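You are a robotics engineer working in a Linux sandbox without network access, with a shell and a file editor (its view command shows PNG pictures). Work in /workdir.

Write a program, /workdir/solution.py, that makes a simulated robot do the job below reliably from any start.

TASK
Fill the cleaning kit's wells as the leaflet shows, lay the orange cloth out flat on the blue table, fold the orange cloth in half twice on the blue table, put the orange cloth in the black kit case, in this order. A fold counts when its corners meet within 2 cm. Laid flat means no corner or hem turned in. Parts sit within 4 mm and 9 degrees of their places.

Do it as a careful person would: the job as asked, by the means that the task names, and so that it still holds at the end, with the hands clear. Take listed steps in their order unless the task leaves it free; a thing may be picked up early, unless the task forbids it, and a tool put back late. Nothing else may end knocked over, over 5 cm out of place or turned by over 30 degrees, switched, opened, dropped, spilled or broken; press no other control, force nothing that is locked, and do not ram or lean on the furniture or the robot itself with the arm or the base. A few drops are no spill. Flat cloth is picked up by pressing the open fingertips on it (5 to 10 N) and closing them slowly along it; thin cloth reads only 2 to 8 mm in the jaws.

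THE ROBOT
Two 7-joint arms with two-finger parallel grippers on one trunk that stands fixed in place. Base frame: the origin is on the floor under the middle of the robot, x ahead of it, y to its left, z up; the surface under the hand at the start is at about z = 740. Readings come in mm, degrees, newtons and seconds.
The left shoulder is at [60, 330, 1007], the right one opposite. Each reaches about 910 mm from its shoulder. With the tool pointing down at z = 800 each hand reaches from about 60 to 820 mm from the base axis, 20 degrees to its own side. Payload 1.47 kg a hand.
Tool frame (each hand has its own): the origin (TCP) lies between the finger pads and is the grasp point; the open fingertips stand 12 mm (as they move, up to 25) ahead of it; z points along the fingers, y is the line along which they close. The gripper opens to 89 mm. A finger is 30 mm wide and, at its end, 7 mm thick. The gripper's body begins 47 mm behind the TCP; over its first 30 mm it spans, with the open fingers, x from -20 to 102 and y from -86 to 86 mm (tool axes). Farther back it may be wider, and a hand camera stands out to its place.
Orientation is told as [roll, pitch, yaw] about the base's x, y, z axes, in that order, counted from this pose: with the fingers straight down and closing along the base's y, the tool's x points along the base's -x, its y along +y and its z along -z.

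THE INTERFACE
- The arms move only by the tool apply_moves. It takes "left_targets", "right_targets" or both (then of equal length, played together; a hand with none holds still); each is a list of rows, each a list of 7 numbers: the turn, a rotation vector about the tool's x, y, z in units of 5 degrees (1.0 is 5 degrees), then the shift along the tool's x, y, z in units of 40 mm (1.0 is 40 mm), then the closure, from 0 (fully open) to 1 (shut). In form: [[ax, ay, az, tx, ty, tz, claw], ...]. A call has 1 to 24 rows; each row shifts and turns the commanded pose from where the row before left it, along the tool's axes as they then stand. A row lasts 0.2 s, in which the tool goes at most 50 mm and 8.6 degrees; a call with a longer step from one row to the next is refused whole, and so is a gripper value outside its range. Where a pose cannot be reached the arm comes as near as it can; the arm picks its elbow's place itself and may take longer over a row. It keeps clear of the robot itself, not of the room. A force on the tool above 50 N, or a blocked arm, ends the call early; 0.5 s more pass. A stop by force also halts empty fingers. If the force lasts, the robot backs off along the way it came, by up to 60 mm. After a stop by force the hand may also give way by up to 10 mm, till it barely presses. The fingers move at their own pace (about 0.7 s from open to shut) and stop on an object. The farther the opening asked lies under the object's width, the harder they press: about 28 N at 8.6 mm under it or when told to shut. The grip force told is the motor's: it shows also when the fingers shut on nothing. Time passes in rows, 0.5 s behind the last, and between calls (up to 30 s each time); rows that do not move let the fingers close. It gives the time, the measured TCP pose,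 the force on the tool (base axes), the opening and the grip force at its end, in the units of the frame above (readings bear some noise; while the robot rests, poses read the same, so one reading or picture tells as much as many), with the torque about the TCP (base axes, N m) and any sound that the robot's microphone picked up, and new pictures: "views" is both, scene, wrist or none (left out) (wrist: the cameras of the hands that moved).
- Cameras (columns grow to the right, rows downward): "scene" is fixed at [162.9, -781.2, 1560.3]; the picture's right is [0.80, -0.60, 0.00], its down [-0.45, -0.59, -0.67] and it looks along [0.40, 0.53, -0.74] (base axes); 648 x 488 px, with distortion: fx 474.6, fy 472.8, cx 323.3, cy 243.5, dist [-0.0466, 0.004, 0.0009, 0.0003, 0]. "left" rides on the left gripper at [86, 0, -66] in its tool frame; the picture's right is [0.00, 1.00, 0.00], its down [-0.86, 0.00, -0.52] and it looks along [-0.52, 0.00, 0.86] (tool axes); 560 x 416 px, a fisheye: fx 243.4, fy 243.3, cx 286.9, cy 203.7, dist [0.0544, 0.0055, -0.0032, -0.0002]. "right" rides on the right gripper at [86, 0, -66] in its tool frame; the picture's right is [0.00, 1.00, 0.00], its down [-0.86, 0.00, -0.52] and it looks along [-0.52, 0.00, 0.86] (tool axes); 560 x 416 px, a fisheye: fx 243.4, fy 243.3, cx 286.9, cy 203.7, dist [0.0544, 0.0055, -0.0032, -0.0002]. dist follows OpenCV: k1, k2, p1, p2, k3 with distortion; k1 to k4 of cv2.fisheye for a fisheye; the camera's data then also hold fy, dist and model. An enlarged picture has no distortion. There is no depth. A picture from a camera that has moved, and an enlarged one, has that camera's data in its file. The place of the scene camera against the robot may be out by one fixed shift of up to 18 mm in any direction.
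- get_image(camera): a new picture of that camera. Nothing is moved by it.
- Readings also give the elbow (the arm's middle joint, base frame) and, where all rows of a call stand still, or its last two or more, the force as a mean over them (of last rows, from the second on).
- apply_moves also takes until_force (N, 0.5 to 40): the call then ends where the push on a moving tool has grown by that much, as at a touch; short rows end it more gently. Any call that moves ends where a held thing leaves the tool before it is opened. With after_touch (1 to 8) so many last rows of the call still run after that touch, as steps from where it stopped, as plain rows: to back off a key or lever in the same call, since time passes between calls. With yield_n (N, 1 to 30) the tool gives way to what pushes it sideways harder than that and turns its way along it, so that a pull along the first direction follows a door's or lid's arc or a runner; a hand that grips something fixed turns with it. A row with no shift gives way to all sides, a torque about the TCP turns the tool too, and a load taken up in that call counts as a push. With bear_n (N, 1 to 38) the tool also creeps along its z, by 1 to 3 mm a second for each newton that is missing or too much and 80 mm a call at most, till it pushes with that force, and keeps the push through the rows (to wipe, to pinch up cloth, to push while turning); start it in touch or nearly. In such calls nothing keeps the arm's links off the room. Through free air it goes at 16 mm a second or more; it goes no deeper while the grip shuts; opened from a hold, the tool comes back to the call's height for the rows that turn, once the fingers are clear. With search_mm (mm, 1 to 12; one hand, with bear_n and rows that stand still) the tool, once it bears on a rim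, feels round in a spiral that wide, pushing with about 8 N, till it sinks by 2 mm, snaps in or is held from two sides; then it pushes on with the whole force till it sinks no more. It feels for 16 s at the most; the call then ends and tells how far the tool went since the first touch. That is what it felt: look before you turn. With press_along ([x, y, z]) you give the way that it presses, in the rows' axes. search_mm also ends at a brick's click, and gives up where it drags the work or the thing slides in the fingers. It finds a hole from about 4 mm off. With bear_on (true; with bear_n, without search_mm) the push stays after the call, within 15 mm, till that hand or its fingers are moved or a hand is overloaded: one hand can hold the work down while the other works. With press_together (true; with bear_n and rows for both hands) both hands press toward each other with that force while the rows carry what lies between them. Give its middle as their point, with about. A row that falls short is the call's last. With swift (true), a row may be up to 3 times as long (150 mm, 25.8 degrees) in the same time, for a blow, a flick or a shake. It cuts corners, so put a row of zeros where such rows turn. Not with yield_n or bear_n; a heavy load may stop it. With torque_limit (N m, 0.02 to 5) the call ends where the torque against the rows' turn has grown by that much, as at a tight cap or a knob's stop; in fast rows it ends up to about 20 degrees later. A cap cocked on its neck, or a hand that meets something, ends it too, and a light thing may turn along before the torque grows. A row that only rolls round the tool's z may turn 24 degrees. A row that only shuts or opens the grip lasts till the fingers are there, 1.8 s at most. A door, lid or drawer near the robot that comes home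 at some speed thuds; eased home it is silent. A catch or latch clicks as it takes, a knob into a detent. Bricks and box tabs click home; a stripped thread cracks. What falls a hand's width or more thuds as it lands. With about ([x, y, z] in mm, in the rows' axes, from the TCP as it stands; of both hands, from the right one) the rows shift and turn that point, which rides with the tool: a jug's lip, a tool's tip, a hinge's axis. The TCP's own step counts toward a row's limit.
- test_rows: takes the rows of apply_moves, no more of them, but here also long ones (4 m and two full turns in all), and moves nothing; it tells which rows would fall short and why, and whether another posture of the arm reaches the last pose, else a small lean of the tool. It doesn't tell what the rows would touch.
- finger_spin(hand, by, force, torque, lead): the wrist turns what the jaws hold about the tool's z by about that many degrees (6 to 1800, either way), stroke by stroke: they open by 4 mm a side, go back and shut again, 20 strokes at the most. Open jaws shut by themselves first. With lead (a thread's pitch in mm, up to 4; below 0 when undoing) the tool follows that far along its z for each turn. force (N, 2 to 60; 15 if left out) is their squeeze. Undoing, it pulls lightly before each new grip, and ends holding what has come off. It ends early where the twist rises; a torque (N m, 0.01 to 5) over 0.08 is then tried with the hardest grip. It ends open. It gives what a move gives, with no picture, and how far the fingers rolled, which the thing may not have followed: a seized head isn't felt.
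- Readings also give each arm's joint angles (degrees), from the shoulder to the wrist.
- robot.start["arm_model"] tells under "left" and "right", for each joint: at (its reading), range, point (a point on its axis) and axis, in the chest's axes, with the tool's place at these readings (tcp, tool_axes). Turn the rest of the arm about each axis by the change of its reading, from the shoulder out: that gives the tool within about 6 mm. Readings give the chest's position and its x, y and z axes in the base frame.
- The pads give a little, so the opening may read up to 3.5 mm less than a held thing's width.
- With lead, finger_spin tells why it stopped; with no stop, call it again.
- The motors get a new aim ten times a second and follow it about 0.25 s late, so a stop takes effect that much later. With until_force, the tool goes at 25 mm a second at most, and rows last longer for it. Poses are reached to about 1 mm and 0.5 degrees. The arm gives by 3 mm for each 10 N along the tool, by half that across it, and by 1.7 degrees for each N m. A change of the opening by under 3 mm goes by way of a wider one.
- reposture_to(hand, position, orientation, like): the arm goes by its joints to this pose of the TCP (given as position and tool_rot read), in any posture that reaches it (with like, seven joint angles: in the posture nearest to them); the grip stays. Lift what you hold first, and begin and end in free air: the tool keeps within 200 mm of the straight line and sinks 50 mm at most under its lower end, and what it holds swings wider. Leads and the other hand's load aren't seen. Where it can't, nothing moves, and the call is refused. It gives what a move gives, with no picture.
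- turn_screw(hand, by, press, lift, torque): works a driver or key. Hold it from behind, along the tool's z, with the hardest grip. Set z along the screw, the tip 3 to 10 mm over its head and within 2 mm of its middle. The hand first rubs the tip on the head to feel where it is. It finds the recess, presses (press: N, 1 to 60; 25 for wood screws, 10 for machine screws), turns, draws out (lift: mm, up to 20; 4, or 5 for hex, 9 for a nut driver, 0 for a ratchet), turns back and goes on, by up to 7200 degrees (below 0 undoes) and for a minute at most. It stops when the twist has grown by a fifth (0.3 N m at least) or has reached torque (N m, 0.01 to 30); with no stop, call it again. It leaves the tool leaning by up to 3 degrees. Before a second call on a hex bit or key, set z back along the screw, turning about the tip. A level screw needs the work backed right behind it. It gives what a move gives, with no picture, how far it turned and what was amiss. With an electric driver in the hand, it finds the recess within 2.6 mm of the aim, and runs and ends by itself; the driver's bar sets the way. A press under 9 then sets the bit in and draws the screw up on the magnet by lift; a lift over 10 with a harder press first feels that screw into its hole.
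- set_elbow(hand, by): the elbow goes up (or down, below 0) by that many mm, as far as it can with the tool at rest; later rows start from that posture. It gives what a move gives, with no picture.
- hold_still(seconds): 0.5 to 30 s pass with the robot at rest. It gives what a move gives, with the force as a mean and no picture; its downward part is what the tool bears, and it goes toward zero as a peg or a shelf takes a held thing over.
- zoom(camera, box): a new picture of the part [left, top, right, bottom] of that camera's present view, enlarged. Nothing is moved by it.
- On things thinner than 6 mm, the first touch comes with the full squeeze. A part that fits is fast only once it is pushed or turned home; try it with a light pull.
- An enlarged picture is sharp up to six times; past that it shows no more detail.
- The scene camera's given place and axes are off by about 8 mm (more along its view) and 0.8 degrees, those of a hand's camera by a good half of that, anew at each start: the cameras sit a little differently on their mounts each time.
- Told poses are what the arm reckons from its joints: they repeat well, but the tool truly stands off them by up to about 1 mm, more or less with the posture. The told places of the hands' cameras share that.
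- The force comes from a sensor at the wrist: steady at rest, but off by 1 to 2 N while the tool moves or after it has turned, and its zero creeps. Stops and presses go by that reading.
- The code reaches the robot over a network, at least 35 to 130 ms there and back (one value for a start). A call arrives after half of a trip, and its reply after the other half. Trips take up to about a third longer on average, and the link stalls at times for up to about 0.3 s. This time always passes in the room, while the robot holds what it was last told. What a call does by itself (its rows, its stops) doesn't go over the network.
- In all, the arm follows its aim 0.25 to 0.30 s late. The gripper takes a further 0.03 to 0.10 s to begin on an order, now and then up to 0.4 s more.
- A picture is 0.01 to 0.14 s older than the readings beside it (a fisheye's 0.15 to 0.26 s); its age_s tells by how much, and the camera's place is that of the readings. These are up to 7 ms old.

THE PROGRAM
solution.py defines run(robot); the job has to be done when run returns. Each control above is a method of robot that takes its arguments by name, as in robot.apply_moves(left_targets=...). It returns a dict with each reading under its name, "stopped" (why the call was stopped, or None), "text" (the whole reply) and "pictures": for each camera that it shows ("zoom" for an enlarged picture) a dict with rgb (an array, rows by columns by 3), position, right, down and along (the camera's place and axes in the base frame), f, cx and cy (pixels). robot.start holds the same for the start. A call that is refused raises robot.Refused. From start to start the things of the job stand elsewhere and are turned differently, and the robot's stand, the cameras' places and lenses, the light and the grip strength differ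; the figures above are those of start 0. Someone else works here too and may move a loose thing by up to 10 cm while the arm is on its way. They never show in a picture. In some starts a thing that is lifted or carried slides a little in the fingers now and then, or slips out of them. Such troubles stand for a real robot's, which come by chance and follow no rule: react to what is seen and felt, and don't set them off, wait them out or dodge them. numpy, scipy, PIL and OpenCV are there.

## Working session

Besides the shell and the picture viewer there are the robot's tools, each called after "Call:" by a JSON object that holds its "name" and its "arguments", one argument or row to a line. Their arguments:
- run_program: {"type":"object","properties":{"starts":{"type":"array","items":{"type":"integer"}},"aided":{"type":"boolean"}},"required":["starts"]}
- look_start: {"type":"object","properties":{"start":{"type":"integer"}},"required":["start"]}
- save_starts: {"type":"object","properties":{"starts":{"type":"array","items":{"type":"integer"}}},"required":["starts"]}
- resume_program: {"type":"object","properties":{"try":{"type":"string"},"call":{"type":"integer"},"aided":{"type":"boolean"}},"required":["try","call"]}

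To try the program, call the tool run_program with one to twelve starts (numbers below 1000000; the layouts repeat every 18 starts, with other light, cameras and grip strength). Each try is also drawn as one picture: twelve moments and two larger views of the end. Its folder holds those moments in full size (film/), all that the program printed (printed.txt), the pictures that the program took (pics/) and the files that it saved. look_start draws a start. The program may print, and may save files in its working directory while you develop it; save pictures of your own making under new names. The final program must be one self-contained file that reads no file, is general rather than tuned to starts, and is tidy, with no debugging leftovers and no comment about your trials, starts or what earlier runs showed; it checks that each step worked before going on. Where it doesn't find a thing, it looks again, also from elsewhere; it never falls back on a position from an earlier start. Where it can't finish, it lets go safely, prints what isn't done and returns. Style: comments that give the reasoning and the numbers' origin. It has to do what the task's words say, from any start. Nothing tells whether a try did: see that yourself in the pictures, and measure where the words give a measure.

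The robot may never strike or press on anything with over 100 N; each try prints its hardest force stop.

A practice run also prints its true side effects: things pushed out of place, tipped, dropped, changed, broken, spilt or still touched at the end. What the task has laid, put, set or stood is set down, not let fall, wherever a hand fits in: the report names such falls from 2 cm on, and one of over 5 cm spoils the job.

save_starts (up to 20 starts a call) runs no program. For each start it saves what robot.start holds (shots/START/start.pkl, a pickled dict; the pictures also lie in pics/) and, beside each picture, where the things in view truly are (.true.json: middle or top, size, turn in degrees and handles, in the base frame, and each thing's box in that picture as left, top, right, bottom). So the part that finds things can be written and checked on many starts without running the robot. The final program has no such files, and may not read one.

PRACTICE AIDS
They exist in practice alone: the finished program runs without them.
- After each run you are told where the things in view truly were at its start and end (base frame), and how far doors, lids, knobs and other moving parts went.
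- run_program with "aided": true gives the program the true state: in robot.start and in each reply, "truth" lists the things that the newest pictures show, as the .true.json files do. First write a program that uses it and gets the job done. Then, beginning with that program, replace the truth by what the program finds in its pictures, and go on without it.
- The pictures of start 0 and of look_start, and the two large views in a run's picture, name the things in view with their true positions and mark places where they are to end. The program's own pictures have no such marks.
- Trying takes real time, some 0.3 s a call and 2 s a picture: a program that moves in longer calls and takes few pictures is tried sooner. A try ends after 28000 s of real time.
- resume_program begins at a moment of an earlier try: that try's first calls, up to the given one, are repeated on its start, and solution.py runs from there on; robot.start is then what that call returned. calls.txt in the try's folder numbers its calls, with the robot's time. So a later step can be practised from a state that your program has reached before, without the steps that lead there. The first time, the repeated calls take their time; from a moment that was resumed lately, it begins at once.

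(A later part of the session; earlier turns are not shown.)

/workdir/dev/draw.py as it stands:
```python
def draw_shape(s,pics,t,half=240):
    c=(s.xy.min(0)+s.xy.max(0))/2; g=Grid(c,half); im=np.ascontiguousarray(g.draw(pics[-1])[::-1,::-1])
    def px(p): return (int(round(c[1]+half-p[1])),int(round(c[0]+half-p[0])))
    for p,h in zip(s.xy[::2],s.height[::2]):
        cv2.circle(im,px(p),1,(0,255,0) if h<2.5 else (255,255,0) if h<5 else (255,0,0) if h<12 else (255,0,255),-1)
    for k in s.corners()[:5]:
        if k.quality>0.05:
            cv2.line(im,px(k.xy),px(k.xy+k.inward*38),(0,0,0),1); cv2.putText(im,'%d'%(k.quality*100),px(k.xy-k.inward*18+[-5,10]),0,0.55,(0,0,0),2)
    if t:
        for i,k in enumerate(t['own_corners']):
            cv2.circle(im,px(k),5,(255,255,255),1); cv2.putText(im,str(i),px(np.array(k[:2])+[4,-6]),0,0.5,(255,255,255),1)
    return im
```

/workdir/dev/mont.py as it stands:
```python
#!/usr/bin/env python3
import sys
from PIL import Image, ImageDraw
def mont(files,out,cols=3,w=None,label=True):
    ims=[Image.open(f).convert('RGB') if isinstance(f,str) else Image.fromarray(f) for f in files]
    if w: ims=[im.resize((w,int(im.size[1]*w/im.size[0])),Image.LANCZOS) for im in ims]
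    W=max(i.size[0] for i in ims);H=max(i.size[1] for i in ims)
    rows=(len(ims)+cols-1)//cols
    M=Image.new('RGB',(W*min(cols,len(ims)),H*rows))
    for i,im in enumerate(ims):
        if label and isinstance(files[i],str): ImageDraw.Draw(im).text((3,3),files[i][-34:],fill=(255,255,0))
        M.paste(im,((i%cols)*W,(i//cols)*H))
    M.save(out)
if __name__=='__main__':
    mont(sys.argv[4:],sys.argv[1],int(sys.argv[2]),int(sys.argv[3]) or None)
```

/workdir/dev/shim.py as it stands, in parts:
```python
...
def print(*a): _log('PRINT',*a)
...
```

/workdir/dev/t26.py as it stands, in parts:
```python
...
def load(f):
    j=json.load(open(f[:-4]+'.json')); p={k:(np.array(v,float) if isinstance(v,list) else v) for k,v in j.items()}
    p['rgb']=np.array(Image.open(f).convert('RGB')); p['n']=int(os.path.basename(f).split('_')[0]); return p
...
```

```bash
cd /workdir && sed -n 320,760p src/p4_cloth.py
```

```text
        A heap is hung from one spot till a hem shows, then from hems till it is open. Four
        hems go once round the cloth; if they haven't opened it, it is hung from one spot again.
        """
        done = ['hem'] * 4 if folded else ['']  # a doubled hem looks like a single one
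        for _ in range(60):
            shape = self.look()
            lacks, share = shape.lacks(), shape.area / SIDE ** 2
            hem = max(shape.hems(), key=lambda h: h.score * bell(h.swing(), 280), default=None)
            stuck = done.count('hem') > (3 if share > 0.55 else 1) or done[-2:] == ['turn'] * 2
            try:
                if self.case.distance(shape.middle) < 60:
                    done.append('fetch')
                    self.fetch(shape)
                elif shape.xy[:, 0].min() < self.edge + 5 and done[-1] != 'back':
                    done.append('back')
                    self.draw_back(shape)
                elif share > 0.9 and done[-1] != 'smooth' and 8 < lacks.max() < 35:
                    done.append('smooth')
                    self.smooth(shape)
                elif shape.is_flat():
                    return shape
                elif not hem or hem.score < 0.12 or share < 0.3 or stuck:
                    done = ['one'] * (1 + done.count('one') * ('hem' not in done))
                    self.lay_by_one(shape, (len(done) - 1) % 5)
                elif self.can_pull(hem):
                    done.append('hem')
                    self.lay_by_hem(hem, shape)
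                else:
                    done.append('turn')
                    self.push(shape.middle, self.place + (60, -20), -hem.swing())
            except Setback as setback:
                print(f'laying the cloth flat: {setback}')
                self.drop()
        raise Setback('the cloth does not lie flat')

    def spots(self, shape):
        """Places to pluck. A folded cloth only falls open if it is hung from where its corners lie."""
        spots, way, self.open_way = shape.inner_spots(), self.open_way, np.zeros(2)
        return [spot for spot in spots if unit(spot.xy - shape.middle) @ way > 0.8] or spots

    def fetch(self, shape):
        """Bring the cloth back from the case."""
        def from_walls(xy):
            in_tray = TRAY_HALF - abs(turned(xy - self.case.point(TRAY_MIDDLE), -self.case.yaw)).max()
            return max(in_tray, self.case.distance(xy))

        self.arms.park('left')
        self.pluck('right', max((spot.xy for spot in self.spots(shape)), key=from_walls), 180)
        self.carry({'right': self.arms.shifted('right', z=390)}, step=25)
        self.drop()

    def draw_back(self, shape):
        """Draw the cloth from the table's edge by its far part."""
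        xy = shape.middle + (0.55 * (shape.xy[:, 0].max() - shape.middle[0]), 0)
        self.push(xy, xy + (self.edge + 55 - shape.xy[:, 0].min(), 0), 0)
        self.where = self.where + shape.middle - xy

    def smooth(self, shape):
        """Stroke out the tips that stand up or lie turned over.

        The inner finger pins the cloth; a lean of 4 lets the outer one skim it as the jaws open.
        """
        arms, hand = self.arms, 'left'
        for corner, lack in zip(shape.quad(), shape.lacks()):
            if 8 < lack < 35:
                outward, gap = unit(corner - shape.middle), max(2 * lack + 15, 52)
                yaw = closing_along(hand, corner, outward)
                start, end = (by_tips(hand, corner - outward * (gap - g / 2), 12 + g * 0.035, yaw, 4 * outward, g)
                              for g in (6, gap))
                force = self.press({hand: start}, 6, 6)
                arms.feel({hand: arms.pose(hand) + end - start}, step=2, gaps={hand: gap}, bear_n=force)
                arms.grip({hand: gap})
                arms.move({hand: arms.shifted(hand, z=50)}, step=20)

    def press(self, poses, gap, force):
        """Bear on the cloth from poses that are 12 over it. Gives the force to keep asking for.

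        Turning a hand puts its force sensor off by up to 10 N; a move with until_force zeroes it.
        """
        arms = self.arms
        arms.travel({hand: q + 28 * UP for hand, q in poses.items()}, gaps=dict.fromkeys(poses, gap))
        arms.move(poses, step=10, until_force=25)
        return arms.bear(poses, force)

    def lay_by_one(self, shape, in_vain):
        """Hang the cloth from near one corner and draw it over the table's edge.

        As a rule that lays the opposite corner open, with half of each of its hems. A cloth
        that stays rolled up does so from either end, so each try in vain favours its flanks.
        """
        arms, hand = self.arms, 'left'
        across = np.linalg.eigh(np.cov(shape.xy.T))[1][:, 0]

        def merit(spot):
            lean = by_tips(hand, spot.xy, 0, 180)[4:]  # a lean lifts one finger off the cloth
            flank = (unit(spot.xy - shape.middle) @ across) ** 4 + 0.3 ** in_vain
            misses = sum(norm(spot.xy - xy) < 30 for xy in self.missed)
            return spot.quality * bell(norm(lean), 6) * flank * 0.1 ** misses * self.has_room(spot.xy)

        spot = max(self.spots(shape), key=merit)
        if not merit(spot):
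            raise Setback('no part of the cloth can be pinched')
        self.missed.append(spot.xy)
        self.pluck(hand, spot.xy, closing_along(hand, spot.xy, spot.inward))
        self.missed.clear()
        # From 52 inside a corner it hangs 370 long. Its end is let down beside the table and drawn up over the edge.
        path = [by_tips(hand, (self.edge + x, self.place[1] + 10), z, ABREAST[hand], (lean, 0))
                for x, z, lean in ((170, 410, 0), (-12, 410, -15), (-12, 280, -15), (250, 110, 0), (400, 30, 0))]
        self.carry({hand: [arms.shifted(hand, z=150), path[0]]}, step=35)
        self.carry({hand: path[1:]}, step=25)
        arms.grip({hand: self.GAP}, rows=3)
        arms.move({hand: arms.shifted(hand, (-10, 0), 70)}, step=20)
        self.where = self.place + (50, 0)

    def has_room(self, xy):
        """Half a finger's width and a margin from the table's edge, half the knuckles' from the case."""
        return self.table.grid.read(self.clearance, [xy])[0] > 25 and self.case.distance(xy) > 50

    def lay_by_hem(self, hem, shape):
        """Hang the cloth from a hem and draw it over the table's edge, which wipes out pleats.

        A part of a hem will do, for the hem at right angles to it then comes to lie whole.
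        The cloth is turned over, so a tip that was tucked under can be stroked out afterward.
        """
        ends = dict(zip(HANDS, self.pull(hem, self.place[1] + SIDE / 2)))
        self.get_ready(ends)
        if not self.take(ends, 1 if shape.area > 0.9 * SIDE ** 2 else 3):
            raise Setback('the hem is not in the fingers')
        starts = {hand: self.arms.tips(hand)[:2] for hand in HANDS}
        # Ahead, up, roll, lean inward and lean back; the last keeps the right wrist from straightening and flipping.
        stops = ((60, 70, 45, 56, 10), (150, 120, 90, 58, 22), (150, 330, 90, 55, 25), (-8, 330, 90, 55, 25),
                 (-8, 255, 90, 55, 25), (35, 190, 90, 55, 25), (190, 90, 120, 56, 10), (290, 40, 160, 50, 0),
                 (350, 14, 175, 45, 0))
        off_lane = np.mean(list(starts.values()), 0)[1] - self.place[1]
        self.carry({hand: [by_tips(hand, starts[hand] + (x, -2 * side - off_lane * (number > 1)), z,
                                   180 + side * roll, (-back, -side * lean))
                           for number, (x, z, roll, lean, back) in enumerate(stops)]
                    for hand, side in SIDEWAYS.items()}, step=22)
        self.where = self.place
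        self.withdraw(HANDS)

    # ---- working at the table's edge

    def slide(self, paths, gap):
        """Bear on the cloth under the paths' first poses and follow them; the cloth goes along."""
        arms = self.arms
        force = self.press({hand: path[0] for hand, path in paths.items()}, gap, 5)
        arms.feel({hand: path[1:] + arms.pose(hand) - path[0] for hand, path in paths.items()},
                  step=12, turn=4, bear_n=force)
        arms.move({hand: arms.shifted(hand, z=60) for hand in paths}, step=20)

    def push(self, xy, goal, angle):
        """Slide and turn the cloth with the open fingers of one hand."""
        self.arms.park('right')
        q = by_tips('left', xy, 12, mid_yaw('left', xy) - angle / 2, gap=MAX_GAP)
        self.slide({'left': np.array([q, q + [*(goal - xy), 0, angle, 0, 0]])}, MAX_GAP)
        self.where = goal

    def pulling(self, hem, y):
        """Paths that draw a hem's ends over the table's edge with the left one at y, and where they end.

        Each hand bears on the diagonal of its corner and turns that corner square to the edge.
        """
        middle, width, angle = (hem.left.xy + hem.right.xy) / 2, norm(hem.left.xy - hem.right.xy), hem.swing()
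        straight = max(width, min(hem.length, SIDE) - 6)
        goal, paths = np.array([self.edge - self.OVERHANG, y - straight / 2]), {}
        # On a short hem the hands lean apart, since their bodies are wider than the room between the fingers.
        inset, lean = np.interp(width, [120, 220], [48, 62]), np.interp(width, [120, 220], [28, 12])
        for hand, spot in zip(HANDS, hem):
            side, path = SIDEWAYS[hand], []
            twist = wrap(heading(spot.inward) + 45 * side - angle)
            for rest in (1, 2 / 3, 1 / 3, 0):
                outward = side * direction(90 + rest * angle)
                corner = goal + rest * (middle - goal) + outward * (straight + rest * (width - straight)) / 2
                turn = rest * (angle + twist)
                xy = corner + inset * direction(turn - 45 * side)
                back = np.interp(norm(xy - SHOULDER[hand][:2]), [190, 270], [16, 0])  # or the elbow is bent to its stop
                path.append(by_tips(hand, xy, 12, 180 + turn, -lean * outward - (back, 0)))
            paths[hand] = np.array(path)
        return paths, goal + np.outer([1, -1], [0, straight / 2])

    def can_pull(self, hem):
        """Beyond 55 degrees one arm is in the other's way."""
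        paths, _ = self.pulling(hem, self.place[1])
        return abs(hem.swing()) < 55 and all(stretch(hand, path[0]) < 615 and self.has_room(path[0, :2])
                                             for hand, path in paths.items())

    def pull(self, hem, y):
        """Slide the cloth by the ends of a hem, as a single layer buckles ahead of a finger."""
        paths, corners = self.pulling(hem, y)
        self.slide(paths, 6)
        self.where = corners.mean(0) + (SIDE / 2, 0)
        return corners

    def take_at_edge(self, shape, side, hands=HANDS):
        """Slide the cloth till that side juts out over the near edge, and take its ends.

        The jaws bend the hems up, which draws the far corners along by up to 20. Gives the
        corners as they lay before that, and the far ones' shift in x.
        """
        corners, layers = np.roll(shape.quad(), NEAR - side, 0), round(SIDE ** 2 / shape.area)
        lengths = norm(corners[[1, 2]] - corners[[0, 3]])
        # Four layers droop less, and the shortest of them has to come between the jaws too.
        goal = np.array([self.edge - self.OVERHANG - 6 * (layers > 2), self.place[1] + SIDE / 2 * ('left' in hands)])
        self.open_way = unit((-1, -1))
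        for slack in (4, 5, 6, 7, 8, 8):  # a slide is good to about 3, and the jaws can do with 8
            near_left = np.array([goal[0], corners[1, 1]]) if abs(corners[1, 1] - goal[1]) < 30 else goal
            if max(norm(corners[1] - near_left), abs(corners[2, 0] - goal[0])) > slack:
                angle = wrap(heading(corners[1] - corners[2]) - 90)
                if layers == 1:
                    hem = Hem(Spot(corners[1], direction(angle - 45)), Spot(corners[2], direction(angle + 45)), 0)
                    self.pull(hem, near_left[1])
                else:
                    self.push(corners.mean(0), near_left + turned(corners.mean(0) - corners[1], -angle), -angle)
            else:
                ends, grid = {hand: corners[1 + HANDS.index(hand)] for hand in hands}, Grid(corners[::3].mean(0), 180)
                self.get_ready(ends)
                before = self.far_edge(grid)
                if self.take(ends, layers):
                    shifts = np.ma.masked_outside(self.far_edge(grid) - before, -30, 30)
                    if shifts.count() < 80:  # an arm hides it
                        return corners, np.zeros(2)
                    line = siegelslopes(shifts.compressed(), grid.xy[0, ~shifts.mask, 1])
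                    return corners, np.polyval(list(line), corners[::3, 1])
            now = self.look(half=220, height=380)
            if now.area < 0.9 * shape.area:
                break
            # What droops is foreshortened, so the near corners are measured off from the far ones.
            corners = now.quad()
            ways = corners[[1, 2]] - corners[[0, 3]]
            corners[1:3] = corners[[0, 3]] + unit(ways) * np.maximum(lengths, norm(ways))[:, None]
        raise Setback("the cloth could not be taken at the table's edge")

    def far_edge(self, grid):
        """For each of the grid's columns, the row at which the scene camera sees orange give way to blue.

        That camera's place is off by up to 40, so only a change between two such looks tells anything.
        """
        rgb = grid.draw(self.eyes.zoom('scene', at(grid.xy[::40, ::40].reshape(-1, 2), TABLE_Z))).astype(int)
        warmth = rgb[..., 0] - rgb[..., 2]
        border = np.minimum(warmth[:-8], -warmth[8:]) > 20
        return np.ma.array(np.indices(border.shape)[0], mask=~border).max(0)

    def lower_finger(self, hand, corner, gap, depth, away, z):
        """The pose with the lower fingertip so far in from the corner, off the table's edge and up.

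        The hand comes from the side and leans by 45, at which its body still clears the
        table. At 17 from the edge the finger's flank passes it by 2.
        """
        way, rise = np.array([0, -SIDEWAYS[hand]]), gap / 2 * np.sqrt(0.5)
        return by_tips(hand, (self.edge - 17 - away, corner[1]) + way * (depth + rise), z + rise, 180, 45 * way, gap)

    def get_ready(self, corners):
        """Hold the hands open over their corners.

        The wider the jaws, the higher the upper finger passes over the cloth; but on a
        short side two of them would meet.
        """
        if 'left' not in corners:
            self.arms.park('left')
        gap = 56.0 if 0 < np.ptp([corner[1] for corner in corners.values()]) < 210 else MAX_GAP
        poses = {hand: self.lower_finger(hand, corner, gap, -19, 8, 45) for hand, corner in corners.items()}
        self.lean_right(poses['right'])
        self.arms.travel(poses, gaps=dict.fromkeys(corners, gap))

    def take(self, corners, layers):
        """Close the jaws on both faces of the overhang, reaching 26 in from each hand's corner.

        Tells whether the cloth lies flat between the jaws; if not, they let go again.
        """
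        arms, wide = self.arms, self.arms.opening['right']
        ways = {hand: np.array([0, -SIDEWAYS[hand]]) for hand in corners}
        free = {hand: arms.force(hand) for hand in corners}

        def go(stops, step):
            arms.move({hand: [self.lower_finger(hand, corners[hand], *stop) for stop in stops] for hand in corners},
                      step=step, gaps=dict.fromkeys(corners, stops[-1][0]))

        closing = [(gap, 26 + layers // 4 * 3, 0, 2 - 11 * gap / wide) for gap in np.linspace(wide, 0, 4)]
        # Once the finger touches, it only moves up and outward, or it would roll the corner under.
        go([(wide, -19, 8, -34), (wide, 32, 0, -34), (wide, 27, 5, -16), closing[0]], 10)
        go(closing[1:], 1.8)
        arms.grip(dict.fromkeys(corners, 0))
        for _ in range(3):  # closing pulls the cloth taut between two hands, whose arms give 0.7 mm a newton
            pull = min((arms.force(hand) - free[hand])[:2] @ way for hand, way in ways.items())
            if pull > 1.5 and len(ways) == 2:
                arms.move({hand: arms.shifted(hand, 0.6 * pull * way) for hand, way in ways.items()})
        flat = all(0.7 < arms.gap(hand) < 2.5 + 1.5 * layers for hand in corners)
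        if not flat:
            go(closing[-2::-1], 3)
            go([(wide, 6, 4, 0), (wide, -19, 8, 5), (wide, -19, 8, 55)], 10)
        return flat

    def withdraw(self, hands, by=30.0):
        """Raise the upper finger alone, then draw the lower one out from under the cloth.

        A folded edge springs open to some 15 mm and would stay caught in narrower jaws.
        """
        arms, gap = self.arms, 40.0
        backs = {hand: -unit(arms.pose(hand)[4:]) for hand in hands}
        rise = (gap - 6) / 2 * np.sqrt(0.5)
        arms.feel({hand: arms.shifted(hand, -rise * back, rise) for hand, back in backs.items()},
                  step=2.5, gaps=dict.fromkeys(hands, gap))
        arms.move({hand: [arms.shifted(hand, by * back, 10), arms.shifted(hand, (by + 10) * back, 80)]
                   for hand, back in backs.items()}, step=10)

    def fold(self, shape, side, slack):
        """Turn one side over onto the opposite one, and give the new shape."""
        lengths = np.roll(shape.sides(), NEAR - side)[[LEFT, RIGHT]].clip(SIDE - 1, SIDE + 10)
        corners, drawn = self.take_at_edge(shape, side)
        far, paths = corners[::3], {}
        # Empirical figures for this cloth: once let go, a side slides on, and a doubled one more so.
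        # A draw on one side swings the far hem about a point 180 nearer. Only 0.7 of a draw counts,
        # as a corner that draws less along has slipped in the jaws instead.
        slides_on = (1, 0) if side == NEAR else (3, 3)
        width = norm(far[0] - far[1])
        aside = np.mean(far - corners[1:3], 0)[1] + 180 * (drawn[1] - drawn[0]) / width - slides_on[1]
        for hand, near_x, far_x in zip(HANDS, far[:, 0] - lengths, far[:, 0] + 0.7 * drawn.mean()):
            start, sign = self.arms.tips(hand)[:2], SIDEWAYS[hand]
            end = np.array([far_x - (start[0] - near_x) - slides_on[0], start[1] + aside - sign])
            paths[hand] = []
            for share in np.linspace(0, 1, 13)[1:]:
                cosine, sine = direction(180 * share)
                xy = start + (end - start) * (1 - cosine) / 2 - (0, 2 * sign * sine)
                # The arc comes in flat: a fold that has rolled past the middle stays there and leaves a pleat.
                z = 2 + 14 * share + 95 * sine ** (1 if share < 0.5 else 1.5)
                back = np.interp(share, [0, 0.25, 0.5, 0.75], [0, 14, 10, 0])  # as in lay_by_hem
                lean = (-back, -sign * (45 + 14 * sine))
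                paths[hand].append(by_tips(hand, xy, z, 180 + 175 * sign * share, lean))
        self.carry(paths, step=18)
        self.where, self.open_way = np.average(corners, 0, [2, 1, 1, 2]), unit((1, -1))
        self.withdraw(HANDS)
        folded = self.look(half=210, height=330)
        # The upper half hides the lower corners, so their distance is told from the outline: what
        # it lands aside adds to the width, and half of what it lands short adds to the depth.
        # The limits leave some 5 of the 20 allowed for the layers' height and for stowing.
        excess = folded.sides() - [width, SIDE / 2] * 2
        beyond = np.max(folded.quad()[::3, 0] - far[:, 0] - drawn)
        standing = np.percentile(folded.height[norm(folded.xy - folded.quad()[3]).argsort()[:60]], 90)
        stray = folded.stray(3) if side == RIGHT else 0  # an inner layer's corner, where both folds' errors add up
        if max(excess.max() - 8, -excess.min() - 12, beyond - 9, folded.lacks().max() - 12,
               standing - 16, stray - 17) > slack:
            raise Setback('the corners do not meet')
        return folded

    def stow(self, shape, slack):
        """Hang the packet from its four open corners, which keeps them together, and trail it into the tray."""
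        hand = 'right'
        self.take_at_edge(shape, RIGHT, [hand])
        xy = self.arms.tips(hand)[:2]
        lift = ((25, 60, 30, 8), (75, 140, 75, 22), (110, 240, 90, 40))  # along the diagonal, up, roll and swing
        self.carry({hand: [by_tips(hand, xy + shift, z, 180 - roll + swing, 45 * direction(90 + swing))
                           for shift, z, roll, swing in lift]}, step=15)
        tray, skew = self.case.point(TRAY_MIDDLE), wrap(self.case.yaw, 90)
        # It hangs 200 long, so at 195 its closed corner touches down in the tray's far right corner.
        stops = [by_tips(hand, tray + turned(xy, skew), z, yaw + skew, 45 * direction(450 - yaw + skew))
                 for xy, z, yaw in (((80, -66), 240, 225), ((80, -66), 195, 225), ((18, -22), 135, 215),
                                    ((-40, 16), 70, 195), ((-73, 37), 18, 182))]
        self.carry({hand: [by_tips(hand, tray + (40, 150), 250, 160, (-42, 15)), stops[0]]}, step=25)
        self.carry({hand: stops[1:]}, step=10)
        self.where, self.open_way = tray, unit((-1, 1))
        self.withdraw([hand], 26)
        packet = self.look(hand, half=150, height=330)
        outside = abs(turned(packet.xy - tray, -self.case.yaw)).max() > TRAY_HALF + 4
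        fanned = max(packet.lacks()[1] - 10, packet.stray(1) - 17) > slack
        if outside or fanned or abs(packet.sides() - SIDE / 2 + 5).max() > 22:
            raise Setback('the cloth does not lie folded in the tray')
```

```bash
cd /workdir && cat src/p5_run.py; cat build.sh; ls dev
```

```text
# --------------------------------------------------------------------------------- the job

def do_job(arms, to_do):
    """Works through the list and strikes off what is done."""
    eyes = Eyes(arms)
    pics = eyes.calibrate()
    table = Table(pics['left'] + pics['right'])
    kit = Kit(arms, eyes, table)
    kit.fill()
    del to_do[0]
    sightings = [found[0] for found in (cloth_in(pic, table.grid) for pic in pics['left']) if found]
    cloth = Cloth(arms, eyes, table, kit.case, np.mean(sightings, 0) if sightings else None)
    cloth_steps = to_do[:]
    # A fold that fails its check is shaken out and made anew. That adds creases, so each time
    # the check gives up 1 mm of its margin.
    for attempt in range(5):
        to_do[:] = cloth_steps
        shape = cloth.lay_flat(folded=attempt > 0)
        del to_do[0]
        try:
            shape = cloth.fold(cloth.fold(shape, NEAR, slack=attempt), RIGHT, slack=attempt)
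            del to_do[0]
            kit.fill()  # finds the case again and checks the wells
            cloth.case = kit.case
            cloth.stow(shape, slack=attempt)
            del to_do[0]
            return
        except Setback as setback:
            print(f'{to_do[0]}: {setback}')
            cloth.drop()


def run(robot):
    to_do = ["filling the kit's wells", 'laying the cloth flat', 'folding the cloth', 'putting the cloth in the case']
    arms = Arms(robot)
    try:
        do_job(arms, to_do)
    except Exception as reason:  # whatever it is, the hands have to let go and come clear
        print(f'giving up: {reason}')
    for hand in HANDS:
        with suppress(Setback):
            arms.set_down(hand)
            arms.park(hand)
    print('not done: ' + '; '.join(to_do) if to_do else 'all done')
#!/bin/bash
cd /workdir; cat src/p[1-5]_*.py > dev/sol.py
if [ "$1" = final ]; then cp dev/sol.py solution.py; else cat dev/sol.py $1 dev/shim.py > solution.py; fi
python3 -m py_compile solution.py; python3 -m pyflakes dev/sol.py 2>/dev/null; wc -l dev/sol.py
B
C
F
F2
F3
G
K
K2
L
O
O2
Q
S
S2
T
V
W
W2
W3
__pycache__
_e.py
base.py
calib.py
cam.py
counter
dbg.py
draw.py
e1.py
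e10.py
e11.py
e12.py
e13.py
e2.py
e3.py
e4.py
e5.py
e6.py
e7.py
e8.py
e9.py
ed.py
exp.py
fit.py
folds.pkl
ik.py
limit
mont.py
mounts022.pkl
o1
o2
queue
shim.py
sol.py
t1.py
t10.py
t11.py
t12.py
t13.py
t14.py
t15.py
t16.py
t17.py
t18.py
t19.py
t2.py
t20.py
t21.py
t22.py
t23.py
t24.py
t25.py
t26.py
t27.py
t28.py
t29.py
t3.py
t30.py
t31.py
t32.py
t4.py
t5.py
t6.py
t7.py
t8.py
t9.py
tip.py
watch.py
x.py
```

```bash
cd /workdir && files=""; for s in 294 297 300 301 305; do f=$(ls runs/072_start$s/pics/*.png | sort -t/ -k4 -n | tail -3); files="$files $f"; done; python3 dev/mont.py pics/a.png 3 420 $files; f=$(ls shots/*/pics/*scene.true.json | head -1); python3 - <<E
import json
d=json.load(open('$f'))
for t in (d if isinstance(d,list) else d.get('things',d)):
    if 'cloth' in json.dumps(t): print(json.dumps(t))
E
cat dev/shim.py; cat dev/x.py | head -80
```

```text
{"name": "orange cloth", "centre": [622.0, 219.0, 757.0], "corners": [[582.0, 122.0, 753.0], [704.0, 207.0, 754.0], [682.0, 321.0, 741.0], [572.0, 295.0, 746.0]], "top_z": 794.0, "own_corners": [[572.0, 295.0, 746.0], [615.0, 216.0, 741.0], [558.0, 186.0, 757.0], [682.0, 321.0, 741.0]], "lies_open": 0.26, "box": [209, 135, 265, 177]}


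# ---- development shim (not part of the final file)
import os as _os, pickle as _pickle, sys as _sys, time as _time, traceback as _tb, builtins as _bi
_LOG=None; _N=[0]; _TRUTH={}; _CALL=[0]
def _log(*a):
    global _LOG
    _LOG=_LOG or open('log.txt','a'); _bi.print(*a,file=_LOG,flush=True)
def print(*a): _log('PRINT',*a)
def _f(v,n=0): return np.round(np.asarray(v,float),n).tolist() if n else [int(round(x)) for x in np.ravel(v)]
def _keep(name,obj):
    _os.makedirs('my',exist_ok=True); _pickle.dump(obj,open(f'my/{_CALL[0]:03d}_{name}.pkl','wb'))
def _snap(name,rgb):
    _os.makedirs('my',exist_ok=True); cv2.imwrite(f'my/{_CALL[0]:03d}_{name}.jpg',np.ascontiguousarray(rgb[...,::-1]))
class _Spy:
    def __init__(s,r): s._r=r; s.start=r.start; s.Refused=r.Refused
    def __getattr__(s,name):
        fn=getattr(s._r,name)
        def call(**k):
            who='>'.join([f.name for f in _tb.extract_stack()[:-1] if f.filename.endswith('solution.py') and f.name not in('run','play','feel','move','call','wrapped','<module>','<lambda>','go','<listcomp>')][-3:])
            if _CALL[0]>int(open('/workdir/dev/limit').read()): raise RuntimeError('LIMIT')
            try: r=fn(**k)
            except Exception as e: _log('REFUSED',who,name,e); raise
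            _CALL[0]+=1
            t=''
            for x in r.get('truth',[]):
                if 'centre' not in x: continue
                v=(_f(x['own_corners']),x.get('lies_open')) if 'own_corners' in x else (_f(x['centre']),x.get('yaw'),x.get('tilt'))
                old=_TRUTH.get(x['name']); _TRUTH[x['name']]=dict(x,v=v,call=_CALL[0])
                if old and old['v']!=v: t+=f" |{x['name'][:6]} {v}"
            if 'left_position' in r:
                hs=[h for h in HANDS if h+'_targets' in k or k.get('hand')==h]
                o={a:b for a,b in k.items() if a in('until_force','bear_n','search_mm')}
                ex=[l.replace('the force on the tool changed by as much as was asked','touch').split('; the comm')[0][:260] for l in r['text'].split('\n') if l and not l.startswith(('left_','right_','left joints','right joints','chest','clock','truth'))]
                _log(_CALL[0],r['clock'],who,o or '',*[f"{h[0]}{_f(r[h+'_position'])}{_f(r[h+'_tool_rot'])} g{r[h+'_finger_gap']} F{_f(r[h+'_ft_force'])}"+(str(r[h+'_torque']) if 'insert' in who else '')+f" J{_f(r[h+'_joint angles']+[r[h+'_elbow'][2]])}" for h in hs],ex or '',t)
            elif t: _log(_CALL[0],who,t)
            return r
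        return call
def _watch(owner,name,after):
    fn=owner[name] if isinstance(owner,dict) else getattr(owner,name)
    def wrapped(*a,**k):
        r=fn(*a,**k)
        try: after(r,*a,**k)
        except Exception: _log('WATCH',_tb.format_exc())
        return r
    if isinstance(owner,dict): owner[name]=wrapped
    else: setattr(owner,name,wrapped)
_run=run
def run(robot):
    exec(open('/workdir/dev/watch.py').read(),globals())
    try: _run(_Spy(robot))
    except Exception: _log("CRASH",_tb.format_exc()[-700:].replace("\n"," ¦ "))
    _log('END')

def true_corners(arms=None):
    t=_TRUTH['orange cloth']; K=np.array(t['own_corners'],float); m=K.mean(0)
    return K
def side_pic(arms,eyes,hand,xy,yaw,name,half=110,dist=230,h=130):
    # oblique close-up: camera stands toward -direction(yaw) ... looks along direction(yaw)
    q=eyes.over(hand,np.asarray(xy[:2])-dist*direction(yaw),h+60,yaw,tilt=-15)
    arms.travel({hand:q},gaps={hand:89})
    _snap(name,eyes.shot(hand,square(xy,half))['rgb'])
def scene_pic(robot,xy,name,half=170,z=TABLE_Z):
    p=robot.get_image(camera='scene')['pictures']['scene'] if 'SC' not in globals() else SC
    globals()['SC']=p
    px=project(dict(p,model=None),np.vstack([square(xy,half),square(xy,half*0.5,z)]))
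    box=[int(v) for v in (*np.clip(px.min(0),0,[600,440]),*np.clip(px.max(0),20,[648,488]))]
    _snap(name,robot.zoom(camera='scene',box=box)['pictures']['zoom']['rgb'])
def ridge(arms,grips,gap):
    goals={h:pose(at(xy,TABLE_Z+12+tip_length(gap)),yaw) for h,(xy,yaw) in grips.items()}
    arms.travel({h:q+[0,0,20,0,0,0] for h,q in goals.items()},gaps=dict.fromkeys(grips,gap))
    arms.move(goals,step=10)
    arms.grip(dict.fromkeys(grips,gap),rows=8,bear_n=6)
    arms.grip(dict.fromkeys(grips,0),rows=12,bear_n=7)
    arms.grip(dict.fromkeys(grips,0))
def restore(robot,name):
    import glob
    arms=Arms(robot); eyes=Eyes(arms)
    eyes.mount,eyes.gain,free,case=_pickle.load(open(glob.glob(f'/workdir/runs/{name}/my/*ctx.pkl')[0],'rb'))
    table=Table([]); table.free=free
    return arms,eyes,Cloth(arms,eyes,table,Case(*case),np.array([500.,100.]))
def old_shape(name,call):
    pics,c,half,t=_pickle.load(open(f'/workdir/runs/{name}/my/{call:03d}_shape.pkl','rb')); return Shape(pics,Grid(c,half))
def variant():
    import fcntl
    with open('/workdir/dev/queue','r+') as f:
        fcntl.flock(f,fcntl.LOCK_EX); L=f.read().strip().split('\n'); f.seek(0); f.truncate(); f.write('\n'.join(L[1:]))
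    _log('VARIANT',L[0]); return eval('dict('+L[0]+')')
def restore(robot,name):
    import glob
    arms=Arms(robot); eyes=Eyes(arms)
    eyes.mount,eyes.gain,free,case=_pickle.load(open(glob.glob(f'/workdir/runs/{name}/my/*ctx.pkl')[0],'rb'))
    table=Table([]); table.free=free
    edge=float([l for l in open(f'/workdir/runs/{name}/log.txt') if l.startswith('PLACE')][0].split()[-1])
    Cloth.feel_edge=lambda *a:edge
    return arms,eyes,Cloth(arms,eyes,table,Case(*case),None)
```

View /workdir/pics/a.png

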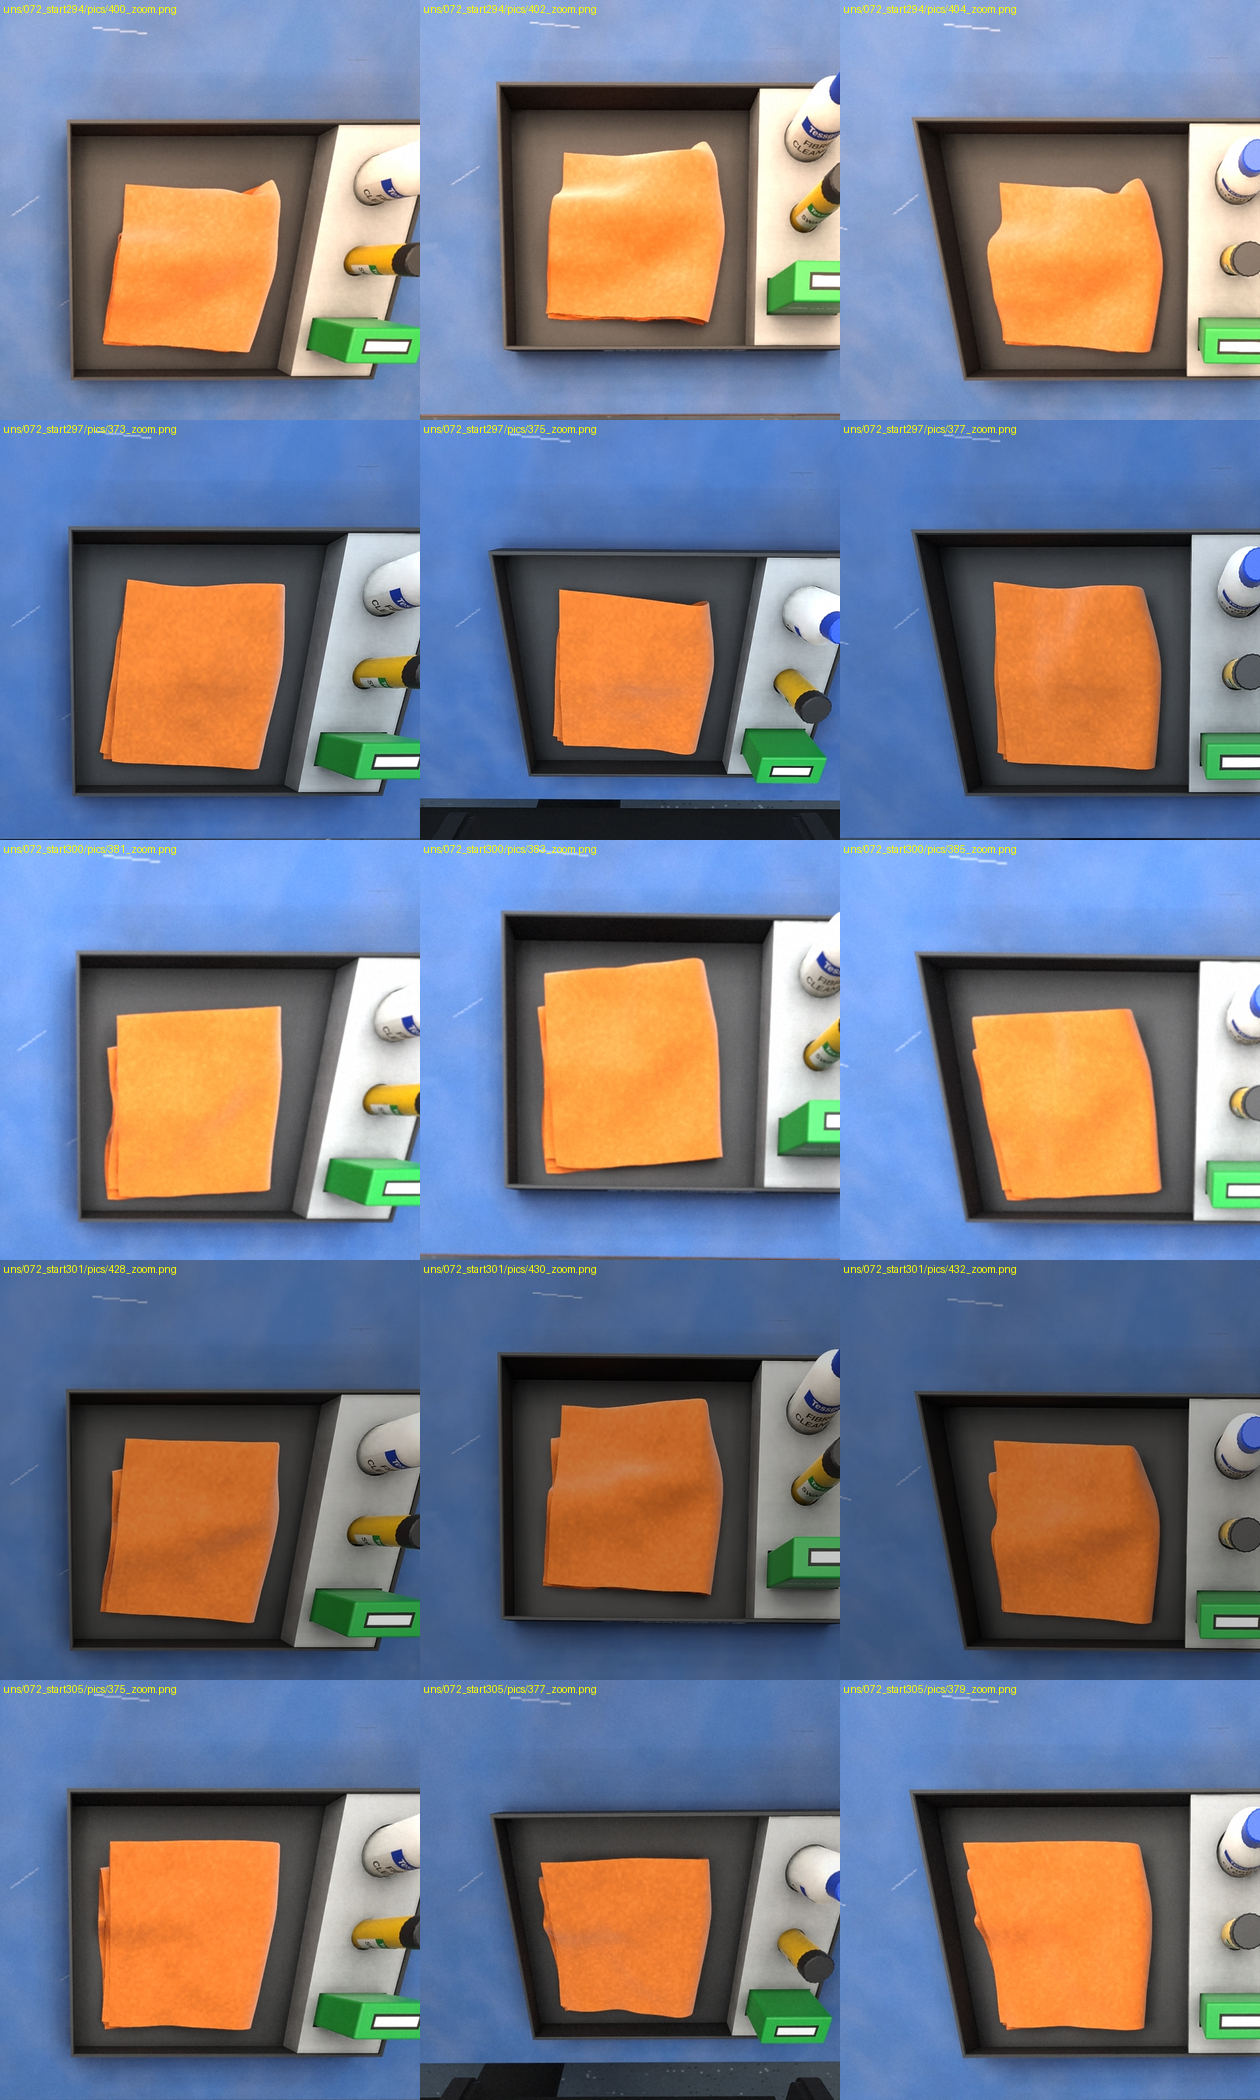

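```bash
cd /workdir && cmp solution.py final_072.py && echo same; nproc; uptime; grep -n "TRAY_HALF\|CASE_HALF\|TRAY_MIDDLE\|RIM\|FOAM" src/p[1-3]*.py | head -20; cat dev/watch.py; cat dev/e13.py; cat dev/limit
```

```text
same
2
 20:45:02 up 19:04,  0 users,  load average: 0.00, 0.00, 0.05
src/p3_kit.py:7:CASE_HALF = np.array([140.0, 102.0])
src/p3_kit.py:8:TRAY_MIDDLE, TRAY_HALF = np.array([-36.0, 0.0]), 97.0
src/p3_kit.py:53:        return norm(np.maximum(abs(turned(points - self.xy, -self.yaw)) - CASE_HALF, 0))
src/p3_kit.py:60:        zones = [self.within(points, TRAY_MIDDLE, TRAY_HALF), self.within(points, 0, CASE_HALF)]
src/p3_kit.py:97:        outside = np.max(abs(local) - CASE_HALF, -1)
src/p3_kit.py:98:        zones = (np.all(abs(local - TRAY_MIDDLE) < TRAY_HALF, -1),
src/p3_kit.py:371:        way = unit(xy - self.case.xy if self.case.distance(xy) else self.case.point(TRAY_MIDDLE) - xy)
src/p3_kit.py:404:        arms, hand, tray = self.arms, self.HAND, self.case.point(TRAY_MIDDLE)
def _w(r,s):
    _log('SURVEY case',_f(s.case.xy,1),round(s.case.yaw,1),{p.name[:4]:_f(m) for p,m in s.marks.items()},[int(p in s.seated) for p in PARTS])
_watch(Kit,'survey',_w)
def _w(r,pics,part,mark,case):
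    t=_TRUTH.get(part.name); _keep('fit',(part.name,mark,tuple(case),pics,t)); c=r[0]+r[1][:,2]*part.height/2
    _log('FIT',part.name[:4],_f(c),'tilt',round(np.degrees(np.arccos(min(r[1][2,2],1)))),'hd',round(heading(r[1][:,2])),t and ('err',_f(c-t['centre'],1),t['tilt'],t['yaw']))
_watch(globals(),'fit_pose',_w)
_watch(Kit,'nudge',lambda *a:_log('NOTE nudge'))
def _w(r,s): _log('CAL',{h:(_f(s.mount[h],2),_f(s.gain[h],2)) for h in HANDS}); _keep('cal',(s.mount,s.gain))
_watch(Eyes,'calibrate',_w)
_sys.path.insert(0,'/workdir/dev')
exec(open('/workdir/dev/draw.py').read(),globals())
def _w(r,s,pics,grid):
    t=_TRUTH.get('orange cloth'); _keep('shape',(pics,grid.xy[len(grid.xy)//2,len(grid.xy)//2].copy(),len(grid.xy)//2,t))
    _snap('shape',draw_shape(s,pics,t))
    K=np.array(t['own_corners'])[:,:2] if t else np.zeros((4,2)); q=s.quad()
    _log('SHAPE area %.3f'%(s.area/SIDE**2),t and t['lies_open'],'corners',[(_f(c.xy),round(c.quality,2).item(),int(norm(K-c.xy).argmin()),int(norm(K-c.xy).min())) for c in s.corners()[:5]],'sides',_f(norm(q-np.roll(q,1,0))),'lack',_f([-s.depth(c) for c in q]),'K',t and _f(t['own_corners']))
_watch(Shape,'__init__',_w)
def _w(r,s,*a): _log('PLACE',s.place,s.edge); _keep('ctx',(s.eyes.mount,s.eyes.gain,s.table.free,tuple(s.case)))
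_watch(Cloth,'__init__',_w)

_watch(globals(),'near_edge',lambda r,p,g,e:_log('EDGE %.1f'%r))
def _pre(name):
    fn=getattr(Cloth,name)
    def wrapped(*a,**k): _log('STEP',name if name!='fold' else 'fold_once' if a[1].area>6e4 else 'fold_again',_CALL[0]); return fn(*a,**k)
    setattr(Cloth,name,wrapped)
for _n in ('lay_by_one','lay_by_hem','smooth','lay_by_edge','fold','slide','stow','fetch','draw_back'):
    if hasattr(Cloth,_n): _pre(_n)
_watch(Cloth,'take',lambda r,*a:r or _log('NOTE retake'))
def _w(r,s,cam,p):
    if cam=='scene': _snap('scene',r['rgb']); _keep('scene',(r,p.mean(0)))
_watch(Eyes,'zoom',_w)
_watch(Cloth,'take_at_edge',lambda r,*a:_log('DRAWN',_f(r[1],1)))

def _w(r,pics,part,foot,ls):
    t=_TRUTH.get(part.name); _log('LABEL',part.name,round(r),t and round(wrap(r-t['yaw']+90)))
_watch(globals(),'label_heading',_w)


def run(robot):
    arms = Arms(robot)
    arms.opening = dict.fromkeys(HANDS, 6)
    arms.feel({hand: arms.shifted(hand, z=60) for hand in HANDS}, step=20)
    arms.feel({hand: arms.shifted(hand, z=-30) for hand in HANDS}, step=10, until_force=15)
    force = arms.bear(HANDS, 5)
    arms.move({hand: arms.shifted(hand, z=60) for hand in HANDS}, step=20)
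900
```

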